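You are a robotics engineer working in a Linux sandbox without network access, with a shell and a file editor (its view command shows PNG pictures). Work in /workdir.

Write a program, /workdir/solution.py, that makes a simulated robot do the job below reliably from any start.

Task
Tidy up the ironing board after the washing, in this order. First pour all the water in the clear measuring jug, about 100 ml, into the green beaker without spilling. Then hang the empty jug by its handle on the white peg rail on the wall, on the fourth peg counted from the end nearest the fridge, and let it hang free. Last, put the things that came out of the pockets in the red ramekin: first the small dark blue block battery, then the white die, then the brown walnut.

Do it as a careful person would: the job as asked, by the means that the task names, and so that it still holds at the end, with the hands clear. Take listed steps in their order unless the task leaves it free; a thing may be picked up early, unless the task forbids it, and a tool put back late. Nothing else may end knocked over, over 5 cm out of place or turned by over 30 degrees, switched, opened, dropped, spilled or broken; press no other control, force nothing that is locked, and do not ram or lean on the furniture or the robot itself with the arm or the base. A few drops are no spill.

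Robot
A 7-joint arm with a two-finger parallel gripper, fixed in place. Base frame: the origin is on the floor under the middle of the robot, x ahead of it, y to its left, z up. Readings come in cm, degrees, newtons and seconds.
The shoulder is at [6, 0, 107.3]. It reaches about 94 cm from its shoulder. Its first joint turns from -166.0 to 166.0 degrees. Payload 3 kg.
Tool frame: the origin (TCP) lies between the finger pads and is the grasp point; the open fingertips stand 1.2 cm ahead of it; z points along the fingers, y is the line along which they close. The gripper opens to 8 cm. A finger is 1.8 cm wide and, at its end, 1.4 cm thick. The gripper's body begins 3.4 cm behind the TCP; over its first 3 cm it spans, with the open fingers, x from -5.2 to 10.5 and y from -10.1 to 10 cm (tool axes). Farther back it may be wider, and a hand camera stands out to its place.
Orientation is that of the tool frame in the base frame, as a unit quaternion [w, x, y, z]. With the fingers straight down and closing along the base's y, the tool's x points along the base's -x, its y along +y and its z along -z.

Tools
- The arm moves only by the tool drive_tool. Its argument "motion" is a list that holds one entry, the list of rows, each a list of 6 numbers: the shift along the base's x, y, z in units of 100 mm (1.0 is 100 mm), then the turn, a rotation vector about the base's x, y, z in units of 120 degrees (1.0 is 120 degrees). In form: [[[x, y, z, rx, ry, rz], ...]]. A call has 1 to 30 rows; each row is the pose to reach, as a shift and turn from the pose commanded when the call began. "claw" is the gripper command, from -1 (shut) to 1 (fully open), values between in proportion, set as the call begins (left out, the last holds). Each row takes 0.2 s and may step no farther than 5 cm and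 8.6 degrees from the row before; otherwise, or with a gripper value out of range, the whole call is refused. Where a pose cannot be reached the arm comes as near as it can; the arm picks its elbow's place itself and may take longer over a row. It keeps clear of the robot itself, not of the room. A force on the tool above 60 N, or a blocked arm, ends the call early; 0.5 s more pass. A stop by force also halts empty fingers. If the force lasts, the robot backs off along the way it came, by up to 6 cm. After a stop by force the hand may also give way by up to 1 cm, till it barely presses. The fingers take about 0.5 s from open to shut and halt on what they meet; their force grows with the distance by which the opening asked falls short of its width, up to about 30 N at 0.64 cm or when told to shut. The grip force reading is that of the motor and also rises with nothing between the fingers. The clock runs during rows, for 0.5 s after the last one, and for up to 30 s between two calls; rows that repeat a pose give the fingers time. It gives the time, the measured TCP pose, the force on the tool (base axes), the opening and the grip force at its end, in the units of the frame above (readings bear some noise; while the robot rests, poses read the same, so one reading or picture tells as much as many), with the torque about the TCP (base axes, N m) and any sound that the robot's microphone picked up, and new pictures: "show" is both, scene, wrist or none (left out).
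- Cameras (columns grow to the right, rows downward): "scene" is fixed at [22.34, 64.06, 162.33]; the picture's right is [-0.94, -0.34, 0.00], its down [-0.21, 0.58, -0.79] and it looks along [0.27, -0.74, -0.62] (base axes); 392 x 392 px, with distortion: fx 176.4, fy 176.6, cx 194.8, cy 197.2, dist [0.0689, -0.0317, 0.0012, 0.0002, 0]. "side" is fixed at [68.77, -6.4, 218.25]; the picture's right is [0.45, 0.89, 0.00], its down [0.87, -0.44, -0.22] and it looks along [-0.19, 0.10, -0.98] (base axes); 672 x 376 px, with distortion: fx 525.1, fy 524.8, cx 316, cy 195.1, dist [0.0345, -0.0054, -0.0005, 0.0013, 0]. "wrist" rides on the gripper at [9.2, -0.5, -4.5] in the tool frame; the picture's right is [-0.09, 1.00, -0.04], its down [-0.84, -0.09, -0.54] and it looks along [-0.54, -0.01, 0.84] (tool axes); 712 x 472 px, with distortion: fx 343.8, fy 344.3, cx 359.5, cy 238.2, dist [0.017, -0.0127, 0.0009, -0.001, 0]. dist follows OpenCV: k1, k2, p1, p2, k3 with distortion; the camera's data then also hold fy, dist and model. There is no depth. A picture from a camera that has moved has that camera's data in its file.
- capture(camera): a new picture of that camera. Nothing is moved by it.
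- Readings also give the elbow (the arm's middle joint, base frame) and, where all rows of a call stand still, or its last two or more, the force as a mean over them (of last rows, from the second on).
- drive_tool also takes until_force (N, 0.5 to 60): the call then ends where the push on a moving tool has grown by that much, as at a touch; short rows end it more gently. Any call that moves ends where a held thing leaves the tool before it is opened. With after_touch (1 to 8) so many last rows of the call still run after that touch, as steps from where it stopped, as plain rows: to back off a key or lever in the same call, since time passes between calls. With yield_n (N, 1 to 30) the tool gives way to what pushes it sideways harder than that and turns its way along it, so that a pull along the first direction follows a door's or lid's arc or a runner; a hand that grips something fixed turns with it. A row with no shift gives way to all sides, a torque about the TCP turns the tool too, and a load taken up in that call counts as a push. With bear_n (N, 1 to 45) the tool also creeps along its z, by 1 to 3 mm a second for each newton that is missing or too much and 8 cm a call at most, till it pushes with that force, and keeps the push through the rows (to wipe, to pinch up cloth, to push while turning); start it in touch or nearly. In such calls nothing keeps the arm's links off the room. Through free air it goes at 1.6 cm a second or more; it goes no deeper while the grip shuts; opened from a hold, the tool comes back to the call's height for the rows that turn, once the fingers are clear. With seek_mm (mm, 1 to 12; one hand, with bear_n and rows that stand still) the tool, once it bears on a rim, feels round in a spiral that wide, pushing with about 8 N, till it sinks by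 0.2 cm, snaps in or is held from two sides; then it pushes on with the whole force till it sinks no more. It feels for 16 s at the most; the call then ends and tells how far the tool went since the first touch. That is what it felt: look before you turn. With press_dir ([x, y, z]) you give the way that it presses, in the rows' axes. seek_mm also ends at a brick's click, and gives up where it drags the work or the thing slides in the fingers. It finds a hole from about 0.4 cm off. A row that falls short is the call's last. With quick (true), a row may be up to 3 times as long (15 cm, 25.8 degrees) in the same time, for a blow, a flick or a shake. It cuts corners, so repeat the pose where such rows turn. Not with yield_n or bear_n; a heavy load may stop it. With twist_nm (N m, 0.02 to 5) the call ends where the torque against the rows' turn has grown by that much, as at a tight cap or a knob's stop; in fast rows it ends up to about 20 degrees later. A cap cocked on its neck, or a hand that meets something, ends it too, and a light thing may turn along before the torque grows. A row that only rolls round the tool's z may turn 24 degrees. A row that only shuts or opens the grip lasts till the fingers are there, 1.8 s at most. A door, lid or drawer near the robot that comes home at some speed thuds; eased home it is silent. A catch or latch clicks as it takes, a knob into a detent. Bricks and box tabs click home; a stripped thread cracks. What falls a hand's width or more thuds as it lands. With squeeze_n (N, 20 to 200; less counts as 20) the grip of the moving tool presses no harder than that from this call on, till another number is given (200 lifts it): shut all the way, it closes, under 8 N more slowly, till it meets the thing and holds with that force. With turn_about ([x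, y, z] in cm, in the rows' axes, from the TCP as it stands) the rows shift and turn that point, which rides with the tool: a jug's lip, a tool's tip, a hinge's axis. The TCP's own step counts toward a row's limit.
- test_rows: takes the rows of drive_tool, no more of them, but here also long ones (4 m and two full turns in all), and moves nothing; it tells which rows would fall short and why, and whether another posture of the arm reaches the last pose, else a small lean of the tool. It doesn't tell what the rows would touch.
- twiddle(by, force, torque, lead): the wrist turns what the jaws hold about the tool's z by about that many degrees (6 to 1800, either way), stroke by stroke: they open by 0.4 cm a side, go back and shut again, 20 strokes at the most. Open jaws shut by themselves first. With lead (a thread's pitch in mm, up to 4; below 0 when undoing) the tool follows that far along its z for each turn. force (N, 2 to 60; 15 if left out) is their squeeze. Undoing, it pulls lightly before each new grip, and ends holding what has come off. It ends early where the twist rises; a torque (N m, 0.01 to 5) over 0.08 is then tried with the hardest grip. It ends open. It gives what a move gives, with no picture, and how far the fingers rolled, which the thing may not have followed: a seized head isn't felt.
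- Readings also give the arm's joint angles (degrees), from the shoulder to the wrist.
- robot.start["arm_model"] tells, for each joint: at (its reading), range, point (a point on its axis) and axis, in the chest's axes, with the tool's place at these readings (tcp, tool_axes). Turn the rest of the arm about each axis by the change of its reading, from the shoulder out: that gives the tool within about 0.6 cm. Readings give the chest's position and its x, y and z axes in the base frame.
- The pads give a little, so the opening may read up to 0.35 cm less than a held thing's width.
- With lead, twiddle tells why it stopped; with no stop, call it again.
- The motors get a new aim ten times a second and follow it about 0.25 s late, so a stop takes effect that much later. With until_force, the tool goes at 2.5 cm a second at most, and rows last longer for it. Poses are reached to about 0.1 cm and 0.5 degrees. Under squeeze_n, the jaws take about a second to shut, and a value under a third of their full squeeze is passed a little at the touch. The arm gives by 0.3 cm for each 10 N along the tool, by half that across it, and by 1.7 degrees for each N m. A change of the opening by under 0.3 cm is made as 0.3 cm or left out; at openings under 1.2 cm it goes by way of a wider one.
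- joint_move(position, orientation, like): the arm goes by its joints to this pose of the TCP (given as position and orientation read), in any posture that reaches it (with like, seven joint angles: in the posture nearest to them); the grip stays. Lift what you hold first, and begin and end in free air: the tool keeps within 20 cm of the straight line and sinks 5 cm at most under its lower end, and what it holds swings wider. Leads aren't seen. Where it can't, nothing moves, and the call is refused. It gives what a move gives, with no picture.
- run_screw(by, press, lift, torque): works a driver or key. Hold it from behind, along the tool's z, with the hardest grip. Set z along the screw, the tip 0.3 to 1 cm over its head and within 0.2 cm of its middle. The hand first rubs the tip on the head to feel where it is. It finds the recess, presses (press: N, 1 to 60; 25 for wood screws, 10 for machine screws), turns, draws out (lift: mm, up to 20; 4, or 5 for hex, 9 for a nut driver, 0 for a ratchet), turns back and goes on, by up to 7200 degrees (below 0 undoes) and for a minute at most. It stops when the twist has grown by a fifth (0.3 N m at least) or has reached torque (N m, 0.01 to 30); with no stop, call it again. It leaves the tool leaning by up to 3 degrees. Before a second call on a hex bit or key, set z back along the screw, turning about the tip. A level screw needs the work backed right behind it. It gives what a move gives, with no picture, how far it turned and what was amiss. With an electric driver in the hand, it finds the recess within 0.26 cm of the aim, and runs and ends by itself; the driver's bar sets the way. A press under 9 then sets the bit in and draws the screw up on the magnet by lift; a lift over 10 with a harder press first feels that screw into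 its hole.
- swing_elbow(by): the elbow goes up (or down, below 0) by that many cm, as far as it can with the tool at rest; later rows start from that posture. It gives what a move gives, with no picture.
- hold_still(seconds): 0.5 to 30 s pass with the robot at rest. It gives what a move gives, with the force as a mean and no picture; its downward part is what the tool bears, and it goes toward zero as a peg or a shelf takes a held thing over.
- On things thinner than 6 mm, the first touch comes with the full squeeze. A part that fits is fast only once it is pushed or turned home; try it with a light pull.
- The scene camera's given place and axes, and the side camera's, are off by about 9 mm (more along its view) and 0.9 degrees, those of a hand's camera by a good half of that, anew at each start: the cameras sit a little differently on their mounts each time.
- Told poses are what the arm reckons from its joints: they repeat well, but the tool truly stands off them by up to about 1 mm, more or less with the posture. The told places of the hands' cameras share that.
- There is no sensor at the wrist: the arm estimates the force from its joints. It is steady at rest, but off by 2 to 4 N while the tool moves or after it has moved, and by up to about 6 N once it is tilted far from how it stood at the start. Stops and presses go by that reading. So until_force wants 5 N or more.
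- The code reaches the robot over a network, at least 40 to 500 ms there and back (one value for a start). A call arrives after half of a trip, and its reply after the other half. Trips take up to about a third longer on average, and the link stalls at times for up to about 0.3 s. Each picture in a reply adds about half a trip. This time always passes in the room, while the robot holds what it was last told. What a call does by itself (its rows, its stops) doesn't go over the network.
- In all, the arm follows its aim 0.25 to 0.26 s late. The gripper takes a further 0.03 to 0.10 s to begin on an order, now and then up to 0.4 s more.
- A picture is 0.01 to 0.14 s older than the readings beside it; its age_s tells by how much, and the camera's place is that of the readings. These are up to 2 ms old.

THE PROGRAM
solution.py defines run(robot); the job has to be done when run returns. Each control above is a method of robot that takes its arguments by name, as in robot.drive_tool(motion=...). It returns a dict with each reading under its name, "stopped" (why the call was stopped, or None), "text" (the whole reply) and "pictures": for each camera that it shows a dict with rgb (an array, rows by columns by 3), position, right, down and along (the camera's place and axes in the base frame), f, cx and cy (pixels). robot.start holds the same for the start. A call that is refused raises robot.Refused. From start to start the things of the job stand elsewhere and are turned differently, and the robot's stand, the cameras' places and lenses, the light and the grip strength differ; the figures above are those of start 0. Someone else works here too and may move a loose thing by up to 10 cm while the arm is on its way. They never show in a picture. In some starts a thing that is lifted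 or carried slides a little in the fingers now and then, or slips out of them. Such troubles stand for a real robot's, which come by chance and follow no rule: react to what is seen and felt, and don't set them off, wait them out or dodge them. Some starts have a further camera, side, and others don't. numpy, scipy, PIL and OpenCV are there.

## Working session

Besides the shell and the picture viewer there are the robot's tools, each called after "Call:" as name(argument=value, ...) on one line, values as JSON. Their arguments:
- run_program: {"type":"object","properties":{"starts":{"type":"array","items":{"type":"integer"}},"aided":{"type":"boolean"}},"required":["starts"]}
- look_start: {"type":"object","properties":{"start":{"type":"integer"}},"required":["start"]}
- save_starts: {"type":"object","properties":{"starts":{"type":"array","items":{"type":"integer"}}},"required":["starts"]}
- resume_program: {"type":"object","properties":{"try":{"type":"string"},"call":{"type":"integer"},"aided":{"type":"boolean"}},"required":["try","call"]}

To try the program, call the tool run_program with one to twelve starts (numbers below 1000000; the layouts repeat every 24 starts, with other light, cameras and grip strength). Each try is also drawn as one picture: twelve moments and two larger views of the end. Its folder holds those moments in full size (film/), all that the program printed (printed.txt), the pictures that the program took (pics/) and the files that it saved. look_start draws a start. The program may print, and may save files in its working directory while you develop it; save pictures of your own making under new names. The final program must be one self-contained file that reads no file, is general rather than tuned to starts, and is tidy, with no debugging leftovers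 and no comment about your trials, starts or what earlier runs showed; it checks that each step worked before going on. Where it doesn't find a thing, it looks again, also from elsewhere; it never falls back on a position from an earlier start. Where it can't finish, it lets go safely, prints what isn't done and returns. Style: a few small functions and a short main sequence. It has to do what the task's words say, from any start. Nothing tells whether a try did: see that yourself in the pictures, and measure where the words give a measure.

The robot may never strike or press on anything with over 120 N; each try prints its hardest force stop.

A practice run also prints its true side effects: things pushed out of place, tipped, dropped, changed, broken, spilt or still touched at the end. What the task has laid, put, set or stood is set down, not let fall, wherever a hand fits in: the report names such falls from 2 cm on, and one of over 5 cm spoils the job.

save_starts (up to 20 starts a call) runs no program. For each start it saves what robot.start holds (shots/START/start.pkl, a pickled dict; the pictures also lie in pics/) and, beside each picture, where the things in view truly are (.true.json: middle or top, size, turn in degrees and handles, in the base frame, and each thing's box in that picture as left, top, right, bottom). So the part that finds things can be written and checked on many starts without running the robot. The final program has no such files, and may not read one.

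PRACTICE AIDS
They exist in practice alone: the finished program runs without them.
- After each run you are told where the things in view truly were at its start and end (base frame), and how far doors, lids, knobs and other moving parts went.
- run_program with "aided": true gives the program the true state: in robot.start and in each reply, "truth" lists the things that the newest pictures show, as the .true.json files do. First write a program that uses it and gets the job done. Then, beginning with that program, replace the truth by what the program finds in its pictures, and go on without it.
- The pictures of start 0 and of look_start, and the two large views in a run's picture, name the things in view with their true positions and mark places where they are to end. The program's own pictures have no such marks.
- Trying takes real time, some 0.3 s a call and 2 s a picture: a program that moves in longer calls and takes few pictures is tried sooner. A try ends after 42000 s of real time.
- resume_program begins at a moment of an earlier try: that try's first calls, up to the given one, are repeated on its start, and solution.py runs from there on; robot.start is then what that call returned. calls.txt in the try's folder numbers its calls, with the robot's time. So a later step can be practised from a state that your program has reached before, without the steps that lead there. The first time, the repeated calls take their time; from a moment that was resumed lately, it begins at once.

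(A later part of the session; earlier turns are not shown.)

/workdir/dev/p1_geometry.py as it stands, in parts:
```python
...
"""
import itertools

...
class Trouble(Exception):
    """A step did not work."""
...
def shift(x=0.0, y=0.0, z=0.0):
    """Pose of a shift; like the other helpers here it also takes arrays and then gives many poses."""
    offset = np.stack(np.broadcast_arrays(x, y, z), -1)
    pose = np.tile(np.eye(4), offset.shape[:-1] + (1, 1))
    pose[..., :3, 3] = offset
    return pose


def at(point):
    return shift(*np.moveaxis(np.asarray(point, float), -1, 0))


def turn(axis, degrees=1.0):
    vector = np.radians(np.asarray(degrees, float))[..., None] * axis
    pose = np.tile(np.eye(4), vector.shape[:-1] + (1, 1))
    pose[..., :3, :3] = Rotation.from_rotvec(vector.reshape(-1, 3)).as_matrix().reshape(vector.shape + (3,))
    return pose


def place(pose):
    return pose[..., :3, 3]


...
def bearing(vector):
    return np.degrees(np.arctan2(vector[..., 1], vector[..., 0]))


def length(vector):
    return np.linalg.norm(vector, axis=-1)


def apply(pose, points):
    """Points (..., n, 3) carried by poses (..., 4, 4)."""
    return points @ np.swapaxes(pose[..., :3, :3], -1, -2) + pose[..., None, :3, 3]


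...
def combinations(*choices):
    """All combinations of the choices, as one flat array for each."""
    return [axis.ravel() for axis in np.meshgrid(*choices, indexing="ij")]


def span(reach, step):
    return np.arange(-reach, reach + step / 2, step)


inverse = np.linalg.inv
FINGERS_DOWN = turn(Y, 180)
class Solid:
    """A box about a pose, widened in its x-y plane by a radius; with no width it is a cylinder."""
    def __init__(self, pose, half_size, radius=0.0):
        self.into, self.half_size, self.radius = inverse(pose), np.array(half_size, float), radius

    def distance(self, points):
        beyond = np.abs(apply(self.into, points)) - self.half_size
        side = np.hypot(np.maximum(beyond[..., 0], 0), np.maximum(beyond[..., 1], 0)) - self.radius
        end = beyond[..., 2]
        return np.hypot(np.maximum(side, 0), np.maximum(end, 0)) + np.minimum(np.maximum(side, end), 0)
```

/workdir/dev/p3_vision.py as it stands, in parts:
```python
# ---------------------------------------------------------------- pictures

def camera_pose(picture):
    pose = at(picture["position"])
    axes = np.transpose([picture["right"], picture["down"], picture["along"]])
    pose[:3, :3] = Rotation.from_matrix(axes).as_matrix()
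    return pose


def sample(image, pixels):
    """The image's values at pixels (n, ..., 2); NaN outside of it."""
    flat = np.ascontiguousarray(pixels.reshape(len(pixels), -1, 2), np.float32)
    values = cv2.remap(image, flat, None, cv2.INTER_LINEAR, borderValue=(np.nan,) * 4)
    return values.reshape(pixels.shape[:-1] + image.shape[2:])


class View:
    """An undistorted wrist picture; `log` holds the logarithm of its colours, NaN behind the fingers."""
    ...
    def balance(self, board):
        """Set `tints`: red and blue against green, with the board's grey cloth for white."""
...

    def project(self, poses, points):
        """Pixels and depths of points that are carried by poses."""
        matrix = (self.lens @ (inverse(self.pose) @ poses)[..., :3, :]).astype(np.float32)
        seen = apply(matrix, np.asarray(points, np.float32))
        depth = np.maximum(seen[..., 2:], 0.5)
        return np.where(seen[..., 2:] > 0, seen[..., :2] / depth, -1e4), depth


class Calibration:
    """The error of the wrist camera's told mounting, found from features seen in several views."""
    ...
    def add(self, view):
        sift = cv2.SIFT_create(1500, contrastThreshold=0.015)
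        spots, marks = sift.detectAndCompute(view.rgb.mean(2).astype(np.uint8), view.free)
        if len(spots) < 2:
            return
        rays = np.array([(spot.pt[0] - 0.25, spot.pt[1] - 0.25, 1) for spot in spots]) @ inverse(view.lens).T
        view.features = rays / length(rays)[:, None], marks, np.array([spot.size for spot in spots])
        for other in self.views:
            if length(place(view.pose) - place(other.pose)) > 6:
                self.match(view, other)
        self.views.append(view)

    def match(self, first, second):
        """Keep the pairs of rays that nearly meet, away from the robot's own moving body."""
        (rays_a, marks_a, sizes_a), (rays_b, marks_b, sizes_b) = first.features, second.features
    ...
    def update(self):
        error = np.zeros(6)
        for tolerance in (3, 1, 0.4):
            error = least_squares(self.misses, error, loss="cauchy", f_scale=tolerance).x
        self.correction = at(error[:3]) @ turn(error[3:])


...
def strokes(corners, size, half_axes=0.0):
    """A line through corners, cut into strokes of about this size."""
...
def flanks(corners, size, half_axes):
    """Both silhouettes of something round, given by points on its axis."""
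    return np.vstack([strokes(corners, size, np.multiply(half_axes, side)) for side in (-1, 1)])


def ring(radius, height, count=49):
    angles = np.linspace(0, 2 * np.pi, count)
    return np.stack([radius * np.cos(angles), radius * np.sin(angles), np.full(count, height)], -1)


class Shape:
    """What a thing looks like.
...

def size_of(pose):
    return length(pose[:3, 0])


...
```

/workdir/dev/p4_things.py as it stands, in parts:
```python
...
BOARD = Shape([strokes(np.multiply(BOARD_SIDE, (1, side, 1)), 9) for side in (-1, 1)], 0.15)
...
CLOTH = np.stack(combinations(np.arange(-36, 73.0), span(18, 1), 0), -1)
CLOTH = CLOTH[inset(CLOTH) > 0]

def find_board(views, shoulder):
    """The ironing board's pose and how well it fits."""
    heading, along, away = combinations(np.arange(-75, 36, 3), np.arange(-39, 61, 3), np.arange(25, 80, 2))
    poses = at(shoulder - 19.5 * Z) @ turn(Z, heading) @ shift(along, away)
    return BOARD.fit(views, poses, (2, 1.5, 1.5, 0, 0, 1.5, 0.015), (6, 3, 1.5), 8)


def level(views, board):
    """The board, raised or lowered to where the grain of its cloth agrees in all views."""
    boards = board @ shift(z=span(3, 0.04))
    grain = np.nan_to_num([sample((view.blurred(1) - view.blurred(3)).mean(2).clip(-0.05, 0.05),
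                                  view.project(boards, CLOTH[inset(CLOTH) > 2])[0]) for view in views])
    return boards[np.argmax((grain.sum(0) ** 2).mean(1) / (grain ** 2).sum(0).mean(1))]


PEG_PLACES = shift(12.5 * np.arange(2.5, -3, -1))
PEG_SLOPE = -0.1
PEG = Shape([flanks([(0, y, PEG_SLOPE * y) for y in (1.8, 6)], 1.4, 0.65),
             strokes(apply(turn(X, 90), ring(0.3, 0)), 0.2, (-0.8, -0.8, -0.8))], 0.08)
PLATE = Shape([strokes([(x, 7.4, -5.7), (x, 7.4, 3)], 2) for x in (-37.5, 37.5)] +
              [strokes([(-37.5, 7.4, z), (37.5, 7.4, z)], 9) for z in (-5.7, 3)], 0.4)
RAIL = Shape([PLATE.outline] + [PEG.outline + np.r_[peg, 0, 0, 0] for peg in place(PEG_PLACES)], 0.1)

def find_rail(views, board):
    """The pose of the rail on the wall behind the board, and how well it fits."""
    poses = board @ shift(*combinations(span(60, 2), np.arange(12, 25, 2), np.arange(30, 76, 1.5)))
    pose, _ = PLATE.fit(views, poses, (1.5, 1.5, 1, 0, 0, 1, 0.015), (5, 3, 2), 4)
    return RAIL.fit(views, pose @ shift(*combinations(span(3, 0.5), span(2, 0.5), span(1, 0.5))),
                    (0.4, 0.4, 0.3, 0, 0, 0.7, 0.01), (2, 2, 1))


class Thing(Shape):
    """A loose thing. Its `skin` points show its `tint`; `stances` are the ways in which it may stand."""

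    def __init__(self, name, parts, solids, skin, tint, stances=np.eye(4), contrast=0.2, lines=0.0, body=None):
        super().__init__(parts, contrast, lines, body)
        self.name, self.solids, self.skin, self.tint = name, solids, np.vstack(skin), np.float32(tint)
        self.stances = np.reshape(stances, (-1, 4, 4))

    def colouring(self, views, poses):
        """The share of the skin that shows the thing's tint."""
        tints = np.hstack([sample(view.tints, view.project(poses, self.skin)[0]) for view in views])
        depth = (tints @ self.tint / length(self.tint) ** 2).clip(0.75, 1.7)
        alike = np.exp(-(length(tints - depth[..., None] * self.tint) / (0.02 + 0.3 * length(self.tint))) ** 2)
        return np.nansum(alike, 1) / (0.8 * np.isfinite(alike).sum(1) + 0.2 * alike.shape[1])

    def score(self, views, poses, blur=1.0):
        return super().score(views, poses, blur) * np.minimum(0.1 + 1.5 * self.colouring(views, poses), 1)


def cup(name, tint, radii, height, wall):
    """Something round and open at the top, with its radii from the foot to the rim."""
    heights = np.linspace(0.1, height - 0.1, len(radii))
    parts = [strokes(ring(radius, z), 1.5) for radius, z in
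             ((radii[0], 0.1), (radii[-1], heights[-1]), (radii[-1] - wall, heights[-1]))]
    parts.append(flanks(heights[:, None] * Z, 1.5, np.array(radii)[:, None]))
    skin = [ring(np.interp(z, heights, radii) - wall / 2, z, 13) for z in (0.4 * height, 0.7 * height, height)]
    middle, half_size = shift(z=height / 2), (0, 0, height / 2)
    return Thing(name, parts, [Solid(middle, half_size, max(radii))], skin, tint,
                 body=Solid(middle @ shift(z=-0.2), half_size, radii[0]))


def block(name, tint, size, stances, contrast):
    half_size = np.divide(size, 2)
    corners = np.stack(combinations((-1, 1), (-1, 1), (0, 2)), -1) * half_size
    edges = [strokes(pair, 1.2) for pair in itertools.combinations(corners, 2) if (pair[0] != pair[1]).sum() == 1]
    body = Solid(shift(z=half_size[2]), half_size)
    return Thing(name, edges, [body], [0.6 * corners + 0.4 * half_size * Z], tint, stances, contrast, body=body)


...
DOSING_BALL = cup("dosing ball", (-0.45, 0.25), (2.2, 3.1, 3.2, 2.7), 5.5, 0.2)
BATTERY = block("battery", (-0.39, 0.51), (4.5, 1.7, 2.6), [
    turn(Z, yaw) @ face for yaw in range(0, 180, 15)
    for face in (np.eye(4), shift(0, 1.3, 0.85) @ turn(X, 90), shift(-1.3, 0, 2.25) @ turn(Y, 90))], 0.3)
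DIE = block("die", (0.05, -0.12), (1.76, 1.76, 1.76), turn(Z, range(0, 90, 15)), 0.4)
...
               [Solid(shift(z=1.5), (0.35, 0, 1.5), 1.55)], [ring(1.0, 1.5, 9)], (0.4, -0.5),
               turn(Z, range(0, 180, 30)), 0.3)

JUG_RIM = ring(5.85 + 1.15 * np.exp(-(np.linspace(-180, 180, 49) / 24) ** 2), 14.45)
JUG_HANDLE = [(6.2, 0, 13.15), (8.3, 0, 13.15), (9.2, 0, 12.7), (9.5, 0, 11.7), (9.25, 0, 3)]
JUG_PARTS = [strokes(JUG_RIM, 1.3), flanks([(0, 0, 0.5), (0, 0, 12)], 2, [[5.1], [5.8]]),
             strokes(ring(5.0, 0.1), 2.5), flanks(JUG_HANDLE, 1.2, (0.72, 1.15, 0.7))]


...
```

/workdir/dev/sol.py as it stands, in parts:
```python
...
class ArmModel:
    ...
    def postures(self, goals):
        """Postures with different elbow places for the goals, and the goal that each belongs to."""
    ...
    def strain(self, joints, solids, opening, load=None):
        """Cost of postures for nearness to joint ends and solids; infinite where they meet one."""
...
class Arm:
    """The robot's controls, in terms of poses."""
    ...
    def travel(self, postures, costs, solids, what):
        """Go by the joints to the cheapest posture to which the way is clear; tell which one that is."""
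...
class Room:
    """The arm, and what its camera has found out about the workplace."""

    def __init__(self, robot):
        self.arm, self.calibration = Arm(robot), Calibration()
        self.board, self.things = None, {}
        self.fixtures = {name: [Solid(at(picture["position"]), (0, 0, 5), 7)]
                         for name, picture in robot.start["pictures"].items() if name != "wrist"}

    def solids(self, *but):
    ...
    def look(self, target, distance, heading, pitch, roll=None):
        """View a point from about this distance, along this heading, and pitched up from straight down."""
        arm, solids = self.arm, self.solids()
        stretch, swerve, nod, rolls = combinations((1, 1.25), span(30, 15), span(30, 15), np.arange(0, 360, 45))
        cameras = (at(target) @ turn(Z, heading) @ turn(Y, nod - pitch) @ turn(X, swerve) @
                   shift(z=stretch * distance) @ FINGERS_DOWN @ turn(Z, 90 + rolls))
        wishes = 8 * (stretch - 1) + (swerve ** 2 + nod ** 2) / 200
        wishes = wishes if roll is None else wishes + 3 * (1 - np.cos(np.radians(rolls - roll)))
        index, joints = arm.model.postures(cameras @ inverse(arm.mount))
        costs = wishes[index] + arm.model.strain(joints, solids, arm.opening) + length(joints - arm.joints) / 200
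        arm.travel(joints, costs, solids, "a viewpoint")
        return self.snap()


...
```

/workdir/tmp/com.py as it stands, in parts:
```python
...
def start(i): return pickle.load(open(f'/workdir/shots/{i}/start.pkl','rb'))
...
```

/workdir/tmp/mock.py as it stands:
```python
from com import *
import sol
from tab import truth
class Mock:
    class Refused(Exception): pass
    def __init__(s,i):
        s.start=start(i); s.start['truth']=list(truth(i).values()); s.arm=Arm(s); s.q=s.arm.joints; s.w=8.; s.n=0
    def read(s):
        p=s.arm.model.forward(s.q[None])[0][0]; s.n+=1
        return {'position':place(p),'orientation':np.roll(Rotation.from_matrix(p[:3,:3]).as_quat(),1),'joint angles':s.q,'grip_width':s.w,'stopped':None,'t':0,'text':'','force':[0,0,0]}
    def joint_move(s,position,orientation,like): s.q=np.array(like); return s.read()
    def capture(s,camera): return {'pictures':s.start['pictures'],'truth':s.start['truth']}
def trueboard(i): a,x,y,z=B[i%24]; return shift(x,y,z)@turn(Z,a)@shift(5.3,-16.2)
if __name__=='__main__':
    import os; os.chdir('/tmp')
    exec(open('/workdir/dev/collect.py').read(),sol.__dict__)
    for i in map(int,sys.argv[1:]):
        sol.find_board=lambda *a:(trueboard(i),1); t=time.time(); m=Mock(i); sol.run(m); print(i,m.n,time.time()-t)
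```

```bash
cd /workdir && python3 - <<'EOF'
s=open('dev/p4_things.py').read()
s=s.replace("shift(12.5 *","shift(12.52 *").replace("PEG_SLOPE = -0.1\n","PEG_SLOPE = -0.12\n").replace("1.4, 0.65)","1.4, 0.6)").replace("0.2, (-0.8, -0.8, -0.8))","0.2, -0.87)")
s=s.replace("7.4, -5.7), (x, 7.4, 3)","7.3, -5.8), (x, 7.3, 3.4)").replace("37.5","37.3").replace("7.4, z","7.3, z").replace("(-5.7, 3)","(-5.8, 3.4)")
s=s.replace("span(60, 2), np.arange(12, 25, 2), np.arange(30, 76, 1.5)","np.arange(-40, 70, 2), np.arange(12, 40, 2), np.arange(35, 76, 1.5)")
s=s.replace("(0.4, -0.5)","(0.38, -0.6)").replace("0.02 + 0.3 *","0.02 + 0.33 *")
a=s.index("class Thing(Shape):")
s=s[:a]+'''def rail_solids(rail):
    """The pegs, their plate, the wall, and the fire blanket that hangs on it."""
    pegs = [Solid(peg @ turn(X, 83) @ shift(z=z), (0, 0, reach), radius)
            for peg in rail @ PEG_PLACES for z, reach, radius in ((0, 1, 1.2), (-4, 3.5, 0.7))]
    return pegs + [Solid(rail @ shift(0, 8.4, -1.2), (37.5, 1.1, 4.7)), Solid(rail @ shift(y=29.3), (200, 20, 200)),
                   Solid(rail @ shift(-45, 7, -37), (10, 2.8, 18))]


class Thing(Shape):
    """A loose thing, told by its outline and by the `tint` that its `skin` points show.

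    `bulk` are the solids that it fills, `stances` the ways in which it may stand, and `least` is the
    lowest score at which it counts as seen.
    """

    def __init__(self, name, parts, bulk, skin, tint, stances, least, **looks):
        super().__init__(parts, **looks)
        self.name, self.bulk, self.skin, self.tint = name, bulk, np.vstack(skin), np.float32(tint)
        self.stances, self.least, self.middle = np.array(stances), least, bulk[0].pose

    def colouring(self, views, poses):
        """The share of the skin that shows the thing's tint."""
        tints = np.hstack([sample(view.tints, view.project(poses, self.skin)[0]) for view in views])
        depth = (tints @ self.tint / length(self.tint) ** 2).clip(0.75, 1.7)
        return seen_mean(np.exp(-(length(tints - depth[..., None] * self.tint) / (0.02 + length(self.tint) / 3)) ** 2))

    def score(self, views, poses, blur=1.0):
        return super().score(views, poses, blur) * np.minimum(0.1 + 1.5 * self.colouring(views, poses), 1)

    def search(self, views, spots):
        """The best pose of the thing as it stands at one of the spots, and its score."""
        spots = spots[np.argsort(-self.score(views, spots, 2))[:30]]
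        return self.fit(views, spots[:, None] @ self.stances, (0.4, 0.4, 0, 0, 0, 6, 0.02), (2, 2, 1))


class Jug(Thing):
    """The clear jug. Its tint is that of the water in it, which helps to find it but may be missing."""

    def score(self, views, poses, blur=1.0):
        return Shape.score(self, views, poses, blur) * np.minimum(1 + self.colouring(views, poses) / 2, 1.3)


def cup(name, tint, radii, height, wall):
    """Something round and open at the top, with its radii from the foot to the rim."""
    heights = np.linspace(0.1, height - 0.1, len(radii))
    parts = [strokes(ring(radius, z), 1.5) for radius, z in
             ((radii[0], 0.1), (radii[-1], heights[-1]), (radii[-1] - wall, heights[-1]))]
    parts.append(flanks(heights[:, None] * Z, 1.5, np.array(radii)[:, None]))
    skin = [ring(np.interp(z, heights, radii) - wall / 2, z, 13) for z in (0.4 * height, 0.7 * height, height)]
    middle, half_size = shift(z=height / 2), (0, 0, height / 2)
    return Thing(name, parts, [Solid(middle, half_size, max(radii))], skin, tint, [shift()], 0.2,
                 contrast=0.2, body=Solid(middle @ shift(z=-0.2), half_size, radii[0]))


def block(name, tint, size, symmetry, least, contrast):
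    half_size = np.divide(size, 2)
    corners = np.stack(combinations((-1, 1), (-1, 1), (0, 2)), -1) * half_size
    edges = [strokes(pair, 1.2) for pair in itertools.combinations(corners, 2) if (pair[0] != pair[1]).sum() == 1]
    body = Solid(shift(z=half_size[2]), half_size)
    faces = {half_size[up]: spin @ inverse(body.pose) for up, spin in enumerate((turn(Y, 90), turn(X, 90), shift()))}
    stances = [turn(Z, yaw) @ shift(z=z) @ face for yaw in range(0, symmetry, 15) for z, face in faces.items()]
    return Thing(name, edges, [body], [0.6 * corners + 0.4 * half_size * Z], tint, stances, least,
                 contrast=contrast, body=body)


BEAKER = cup("beaker", (-0.37, -0.35), (2.9, 3.55), 9.5, 0.15)
RAMEKIN = cup("ramekin", (0.5, 0.0), (3.85, 4.3), 4.2, 0.35)
DOSING_BALL = cup("dosing ball", (-0.45, 0.25), (2.2, 3.1, 3.2, 2.7), 5.5, 0.2)
BATTERY = block("battery", (-0.39, 0.51), (4.5, 1.7, 2.6), 180, 0.28, 0.3)
DIE = block("die", (0.05, -0.12), (1.76, 1.76, 1.76), 90, 0.18, 0.4)
WALNUT = Thing("walnut", [strokes(ring(0.5, 1.5), 0.2, (-1.25, -0.93, -0.93))],
               [Solid(shift(z=1.5), (0.3, 0, 1.5), 1.5)], [ring(1.0, 1.5, 9)], (0.38, -0.6),
               turn(Z, range(0, 180, 30)), 0.22, contrast=0.3)
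JUG_RIM = ring(5.85 + 1.15 * np.exp(-(np.linspace(-180, 180, 49) / 24) ** 2), 14.45)
JUG_HANDLE = [(6.2, 0, 13.15), (8.3, 0, 13.15), (9.2, 0, 12.7), (9.5, 0, 11.7), (9.25, 0, 3)]
JUG_EDGES = Shape([strokes(JUG_RIM, 1.3), flanks([(0, 0, 0.5), (0, 0, 12)], 2, [[5.1], [5.8]]),
                   strokes(ring(5.0, 0.1), 2.5), flanks(JUG_HANDLE, 1.2, (0.72, 1.15, 0.7))], 0.06, 1.0)
JUG = Jug("jug", [JUG_EDGES.outline],
          [Solid(shift(z=7.25), (0, 0, 7.25), 6), Solid(shift(1.5, 0, 8.3), (7.5, 0, 5.7), 1.2)],
          [ring(2, 1.3, 6), ring(4, 1.3, 13)], (-0.065, 0.0), turn(Z, range(0, 360, 6)), 0.42, contrast=0.06, lines=1.0)
THINGS = [RAMEKIN, BEAKER, DOSING_BALL, JUG, BATTERY, WALNUT, DIE]


'''
open('dev/p4_things.py','w').write(s)

s=open('dev/p1_geometry.py').read()
s=s.replace('''        self.into, self.half_size, self.radius = inverse(pose), np.array(half_size, float), radius
''','''        self.pose, self.into, self.half_size, self.radius = pose, inverse(pose), np.array(half_size, float), radius

    def carried(self, pose):
        return Solid(pose @ self.pose, self.half_size, self.radius)
''')
open('dev/p1_geometry.py','w').write(s)

s=open('dev/p3_vision.py').read()
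a=s.index("    def score(self, views, poses, blur=1.0):"); b=s.index("def size_of")
s=s[:a]+'''    def score(self, views, poses, blur=1.0):
        """How well the outline at each pose lies on the views' edges; `blur` (pixels) is the catching range."""
        batches = np.array_split(poses, len(poses) // 1000 + 1)
        return np.concatenate([seen_mean(np.hstack([self.edges(view, batch, blur) for view in views]))
                               for batch in batches])

    def refine(self, views, pose, spread, blur, pivot):
        """Climb to the best pose nearby; it shifts, turns and grows about the pivot."""
        def changed(changes):
            poses = at(changes[:, :3]) @ turn(changes[:, 3:6])
            poses[:, :3, :3] *= 1 + changes[:, 6, None, None]
            return pivot @ poses @ inverse(pivot) @ pose

        random, middle = np.random.default_rng(0), np.zeros(7)
        for _ in range(6):
            changes = np.vstack([middle, middle + spread * random.standard_normal((100, 7))])
            top = changes[np.argsort(-self.score(views, changed(changes), blur))[:10]]
            middle, spread = top[:5].mean(0), 0.75 * top.std(0) + 0.25 * spread
        return changed(middle[None])[0]

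    def fit(self, views, guesses, spread, blurs, peaks=3, pivot=None):
        """The best pose, refined from coarse to fine out of the best distinct guesses, and its score.

        `spread` is how far to look: along x, y, z, about x, y, z, and in size (as a fraction).
        """
        guesses, poses = np.reshape(guesses, (-1, 4, 4)), []
        scores, marks = self.score(views, guesses, blurs[0]), apply(guesses, self.outline[::4, 0, :3])
        while len(poses) < peaks and scores.max() >= 0:
            best = np.argmax(scores)
            poses.append(guesses[best])
            scores[length(marks - marks[best]).max(1) <= 3 * max(spread[:3])] = -1
        for blur in blurs[1:]:
            poses = [self.refine(views, pose, np.multiply(spread, blur / blurs[1]), blur,
                                 at(place(pose)) if pivot is None else pivot) for pose in poses]
        scores = self.score(views, np.array(poses), blurs[-1])
        best = poses[np.argmax(scores)]
        return best @ np.diag([1 / length(best[:3, 0])] * 3 + [1]), scores.max()


def seen_mean(values):
    """The mean of each row, in which what is out of sight (NaN) counts a little against it."""
    return np.nansum(values, 1) / (0.8 * np.isfinite(values).sum(1) + 0.2 * values.shape[1])


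'''
s=s.replace('''    def project(self, poses, points):''','''    def from_hand(self):
        """The same view in the tool's frame, in which a held thing stands still."""
        view = copy.copy(self)
        view.told_pose = inverse(self.tool) @ self.told_pose
        return view

    def project(self, poses, points):''')
open('dev/p3_vision.py','w').write(s)
s=open('dev/p1_geometry.py').read(); open('dev/p1_geometry.py','w').write(s.replace("import itertools","import copy\nimport itertools"))
EOF
cat > dev/p5_room.py <<'EOF'
# ---------------------------------------------------------------- looking

class Room:
    """The arm, and what its camera has found out about the workplace."""

    def __init__(self, robot):
        self.arm, self.calibration = Arm(robot), Calibration()
        self.board = self.rail = self.held = self.grasp = None
        self.poses, self.close_views, self.put_away, self.rail_views = {}, {}, [], []
        self.fixtures = {name: [Solid(at(picture["position"]), (0, 0, 4), 6)]
                         for name, picture in robot.start["pictures"].items() if name != "wrist"}

    def solids(self, *but):
        """All that is in the way, but for the given things and fixtures."""
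        groups = {thing: [solid.carried(pose) for solid in thing.bulk] for thing, pose in self.poses.items()}
        return [solid for key, group in {**self.fixtures, **groups}.items() if key not in but for solid in group]

    def free_spots(self, thing, margin=0.3):
        """Poses on the board, a centimetre apart, where no other thing stands."""
        spots = self.board @ at(CLOTH)
        for solid in self.solids(thing, "board"):
            spots = spots[solid.distance(place(spots) + Z) > margin]
        return spots

    def snap(self):
        picture = self.arm.robot.capture(camera="wrist")["pictures"]["wrist"]
        view = View(picture, self.arm.pose, self.arm.opening, self.calibration)
        if len(self.calibration.views) < 16 and not self.held:
            self.calibration.add(view)
        if self.board is not None:
            view.balance(self.board)
            self.notice_changes(view)
        return view

    def look(self, target, distance, heading, pitch, roll=None):
        """View a point from about this distance, along this heading, and pitched up from straight down."""
        arm, solids = self.arm, self.solids()
        stretch, swerve, nod, rolls = combinations((1, 1.25), span(30, 15), span(30, 15), np.arange(0, 360, 45))
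        cameras = (at(target) @ turn(Z, heading) @ turn(Y, nod - pitch) @ turn(X, swerve) @
                   shift(z=stretch * distance) @ FINGERS_DOWN @ turn(Z, 90 + rolls))
        wishes = 8 * (stretch - 1) + (swerve ** 2 + nod ** 2) / 200
        wishes = wishes if roll is None else wishes + 4 * (1 - np.cos(np.radians(rolls - roll)))
        index, joints = arm.model.postures(cameras @ inverse(arm.mount))
        costs = wishes[index] + arm.model.strain(joints, solids, arm.opening) + length(joints - arm.joints) / 200
        arm.travel(joints, costs, solids, "a viewpoint")
        return self.snap()

    def sees(self, thing, view):
        """The score of a thing in one view, where it is known to be."""
        return thing.score([view], at(np.stack(combinations(span(0.2, 0.1), span(0.2, 0.1), 0), -1)) @
                           self.poses[thing]).max()

    def notice_changes(self, view):
        """Follow the things that this view shows to have been moved."""
        for thing, pose in list(self.poses.items()):
            in_sight = np.isfinite(sample(view.log, view.project(pose[None], thing.skin)[0])).mean() > 0.6
            if in_sight and thing not in self.put_away and self.sees(thing, view) < thing.least:
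                found, score = self.search_near(thing, [view])
                if score > thing.least + 0.08 and score > self.sees(thing, view) + 0.15:
                    self.poses[thing] = found
                    self.close_views.pop(thing, None)

    def search_near(self, thing, views):
        spots = self.free_spots(thing)
        return thing.search(views, spots[np.argsort(length(place(spots) - place(self.poses[thing])))[:450]])

    def still_there(self, thing):
        """Whether a fresh picture shows a thing where the close views did."""
        if self.sees(thing, self.snap()) < 0.6 * thing.least:
            self.close_views.pop(thing, None)
        return thing in self.close_views

    def find_board(self):
        shoulder, views = self.arm.model.shoulder, []
        for headings in ((5, 45, 85), (65, 25, -25)):
            views += [self.look(shoulder + place(turn(Z, h) @ shift(55, 0, -20)), 66, h, 28, 0) for h in headings]
            board, score = fit_board(views, shoulder)
            if score > 0.35:
                self.board = board
                self.fixtures["wall"] = [Solid(board @ shift(y=42), (200, 20, 200)),
                                         Solid(board @ shift(0, 21, 55), (200, 8, 10))]
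                self.fixtures["board"] = [Solid(board @ shift(12), (62, 19, 17))]
                return
        raise Trouble("the ironing board is not to be seen")

    def find_things(self):
        """Look over the whole board, for its exact height and for all that stands on it."""
        heading = bearing(self.board[:3, 1])
        views = [self.look(place(self.board @ shift(x)), 48, heading + swing, 15, roll)
                 for x, swing, roll in ((-18, 0, 0), (-8, 90, 0), (16, -90, 0), (24, 0, 180))]
        self.board = level(views, BOARD.fit(self.calibration.views[:3] + views, self.board,
                                            (1, 1, 1, 0, 0, 1, 0.01), (3, 3, 1.5))[0])
        self.fixtures["board"] = [Solid(self.board @ shift(12, 0, -3), (62, 19, 3))]
        self.poses, self.close_views = {thing: self.poses[thing] for thing in self.put_away}, {}
        for thing in THINGS:
            if thing not in self.put_away:
                pose, score = thing.search(views, self.free_spots(thing))
                if score > 0.8 * thing.least:
                    self.poses[thing] = pose

    def find_rail(self):
        heading = bearing(self.board[:3, 1])
        for pitch in (70, 55):
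            views = [self.look(place(self.board @ shift(x, 22, 55)), 50, heading, pitch, 0) for x in (25, 0)]
            peg = place(fit_rail(views, self.board)[0] @ PEG_PLACES[PEG_NUMBER - 1])
            self.rail_views += views + [self.look(peg, 27, heading + swing, pitch) for swing in (-35, 35)]
            self.rail = fit_rail(self.rail_views, self.board)[0]
            if PEG.score(self.rail_views, self.rail @ PEG_PLACES).min() > 0.27:
                self.fixtures["wall"] = rail_solids(self.rail)
                return
        raise Trouble("the peg rail is not to be seen")

    def locate(self, thing):
        """A thing's exact pose, from close views; if it is not where it was, the board is searched again."""
        for attempt in range(4):
            if thing in self.close_views:
                break
            if attempt == 2 or thing not in self.poses:
                self.find_things()
            if thing in self.poses:
                middle = place(self.poses[thing] @ thing.middle)
                heading = bearing(middle - self.arm.model.shoulder) + 25 * attempt
                sides = ((32, -60, 35), (32, 60, 35), (32, 0, 0)) if thing is JUG else ((25, -60, 25), (25, 60, 25))
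                views = [self.look(middle, distance, heading + swing, pitch) for distance, swing, pitch in sides]
                pose, score = self.search_near(thing, views)
                if score > thing.least and thing.score(views[-1:], pose[None])[0] > 0.7 * thing.least:
                    self.poses[thing], self.close_views[thing] = pose, views
        if thing not in self.close_views:
            raise Trouble(f"the {thing.name} is not to be seen")
        return self.poses[thing]


EOF
sed -i 's/^def find_board/def fit_board/; s/^def find_rail/def fit_rail/; s/^PEG_SLOPE = -0.12/PEG_NUMBER = 4\nPEG_SLOPE = -0.12/' dev/p4_things.py
python3 - <<'EOF'
s=open('/workdir/dev/p3_vision.py').read()
s=s.replace("        self.views.append(view)\n","        self.views.append(view)\n        if len(self.views) > 5:\n            self.update()\n")
open('/workdir/dev/p3_vision.py','w').write(s)
EOF
```

```text
(no output)
```

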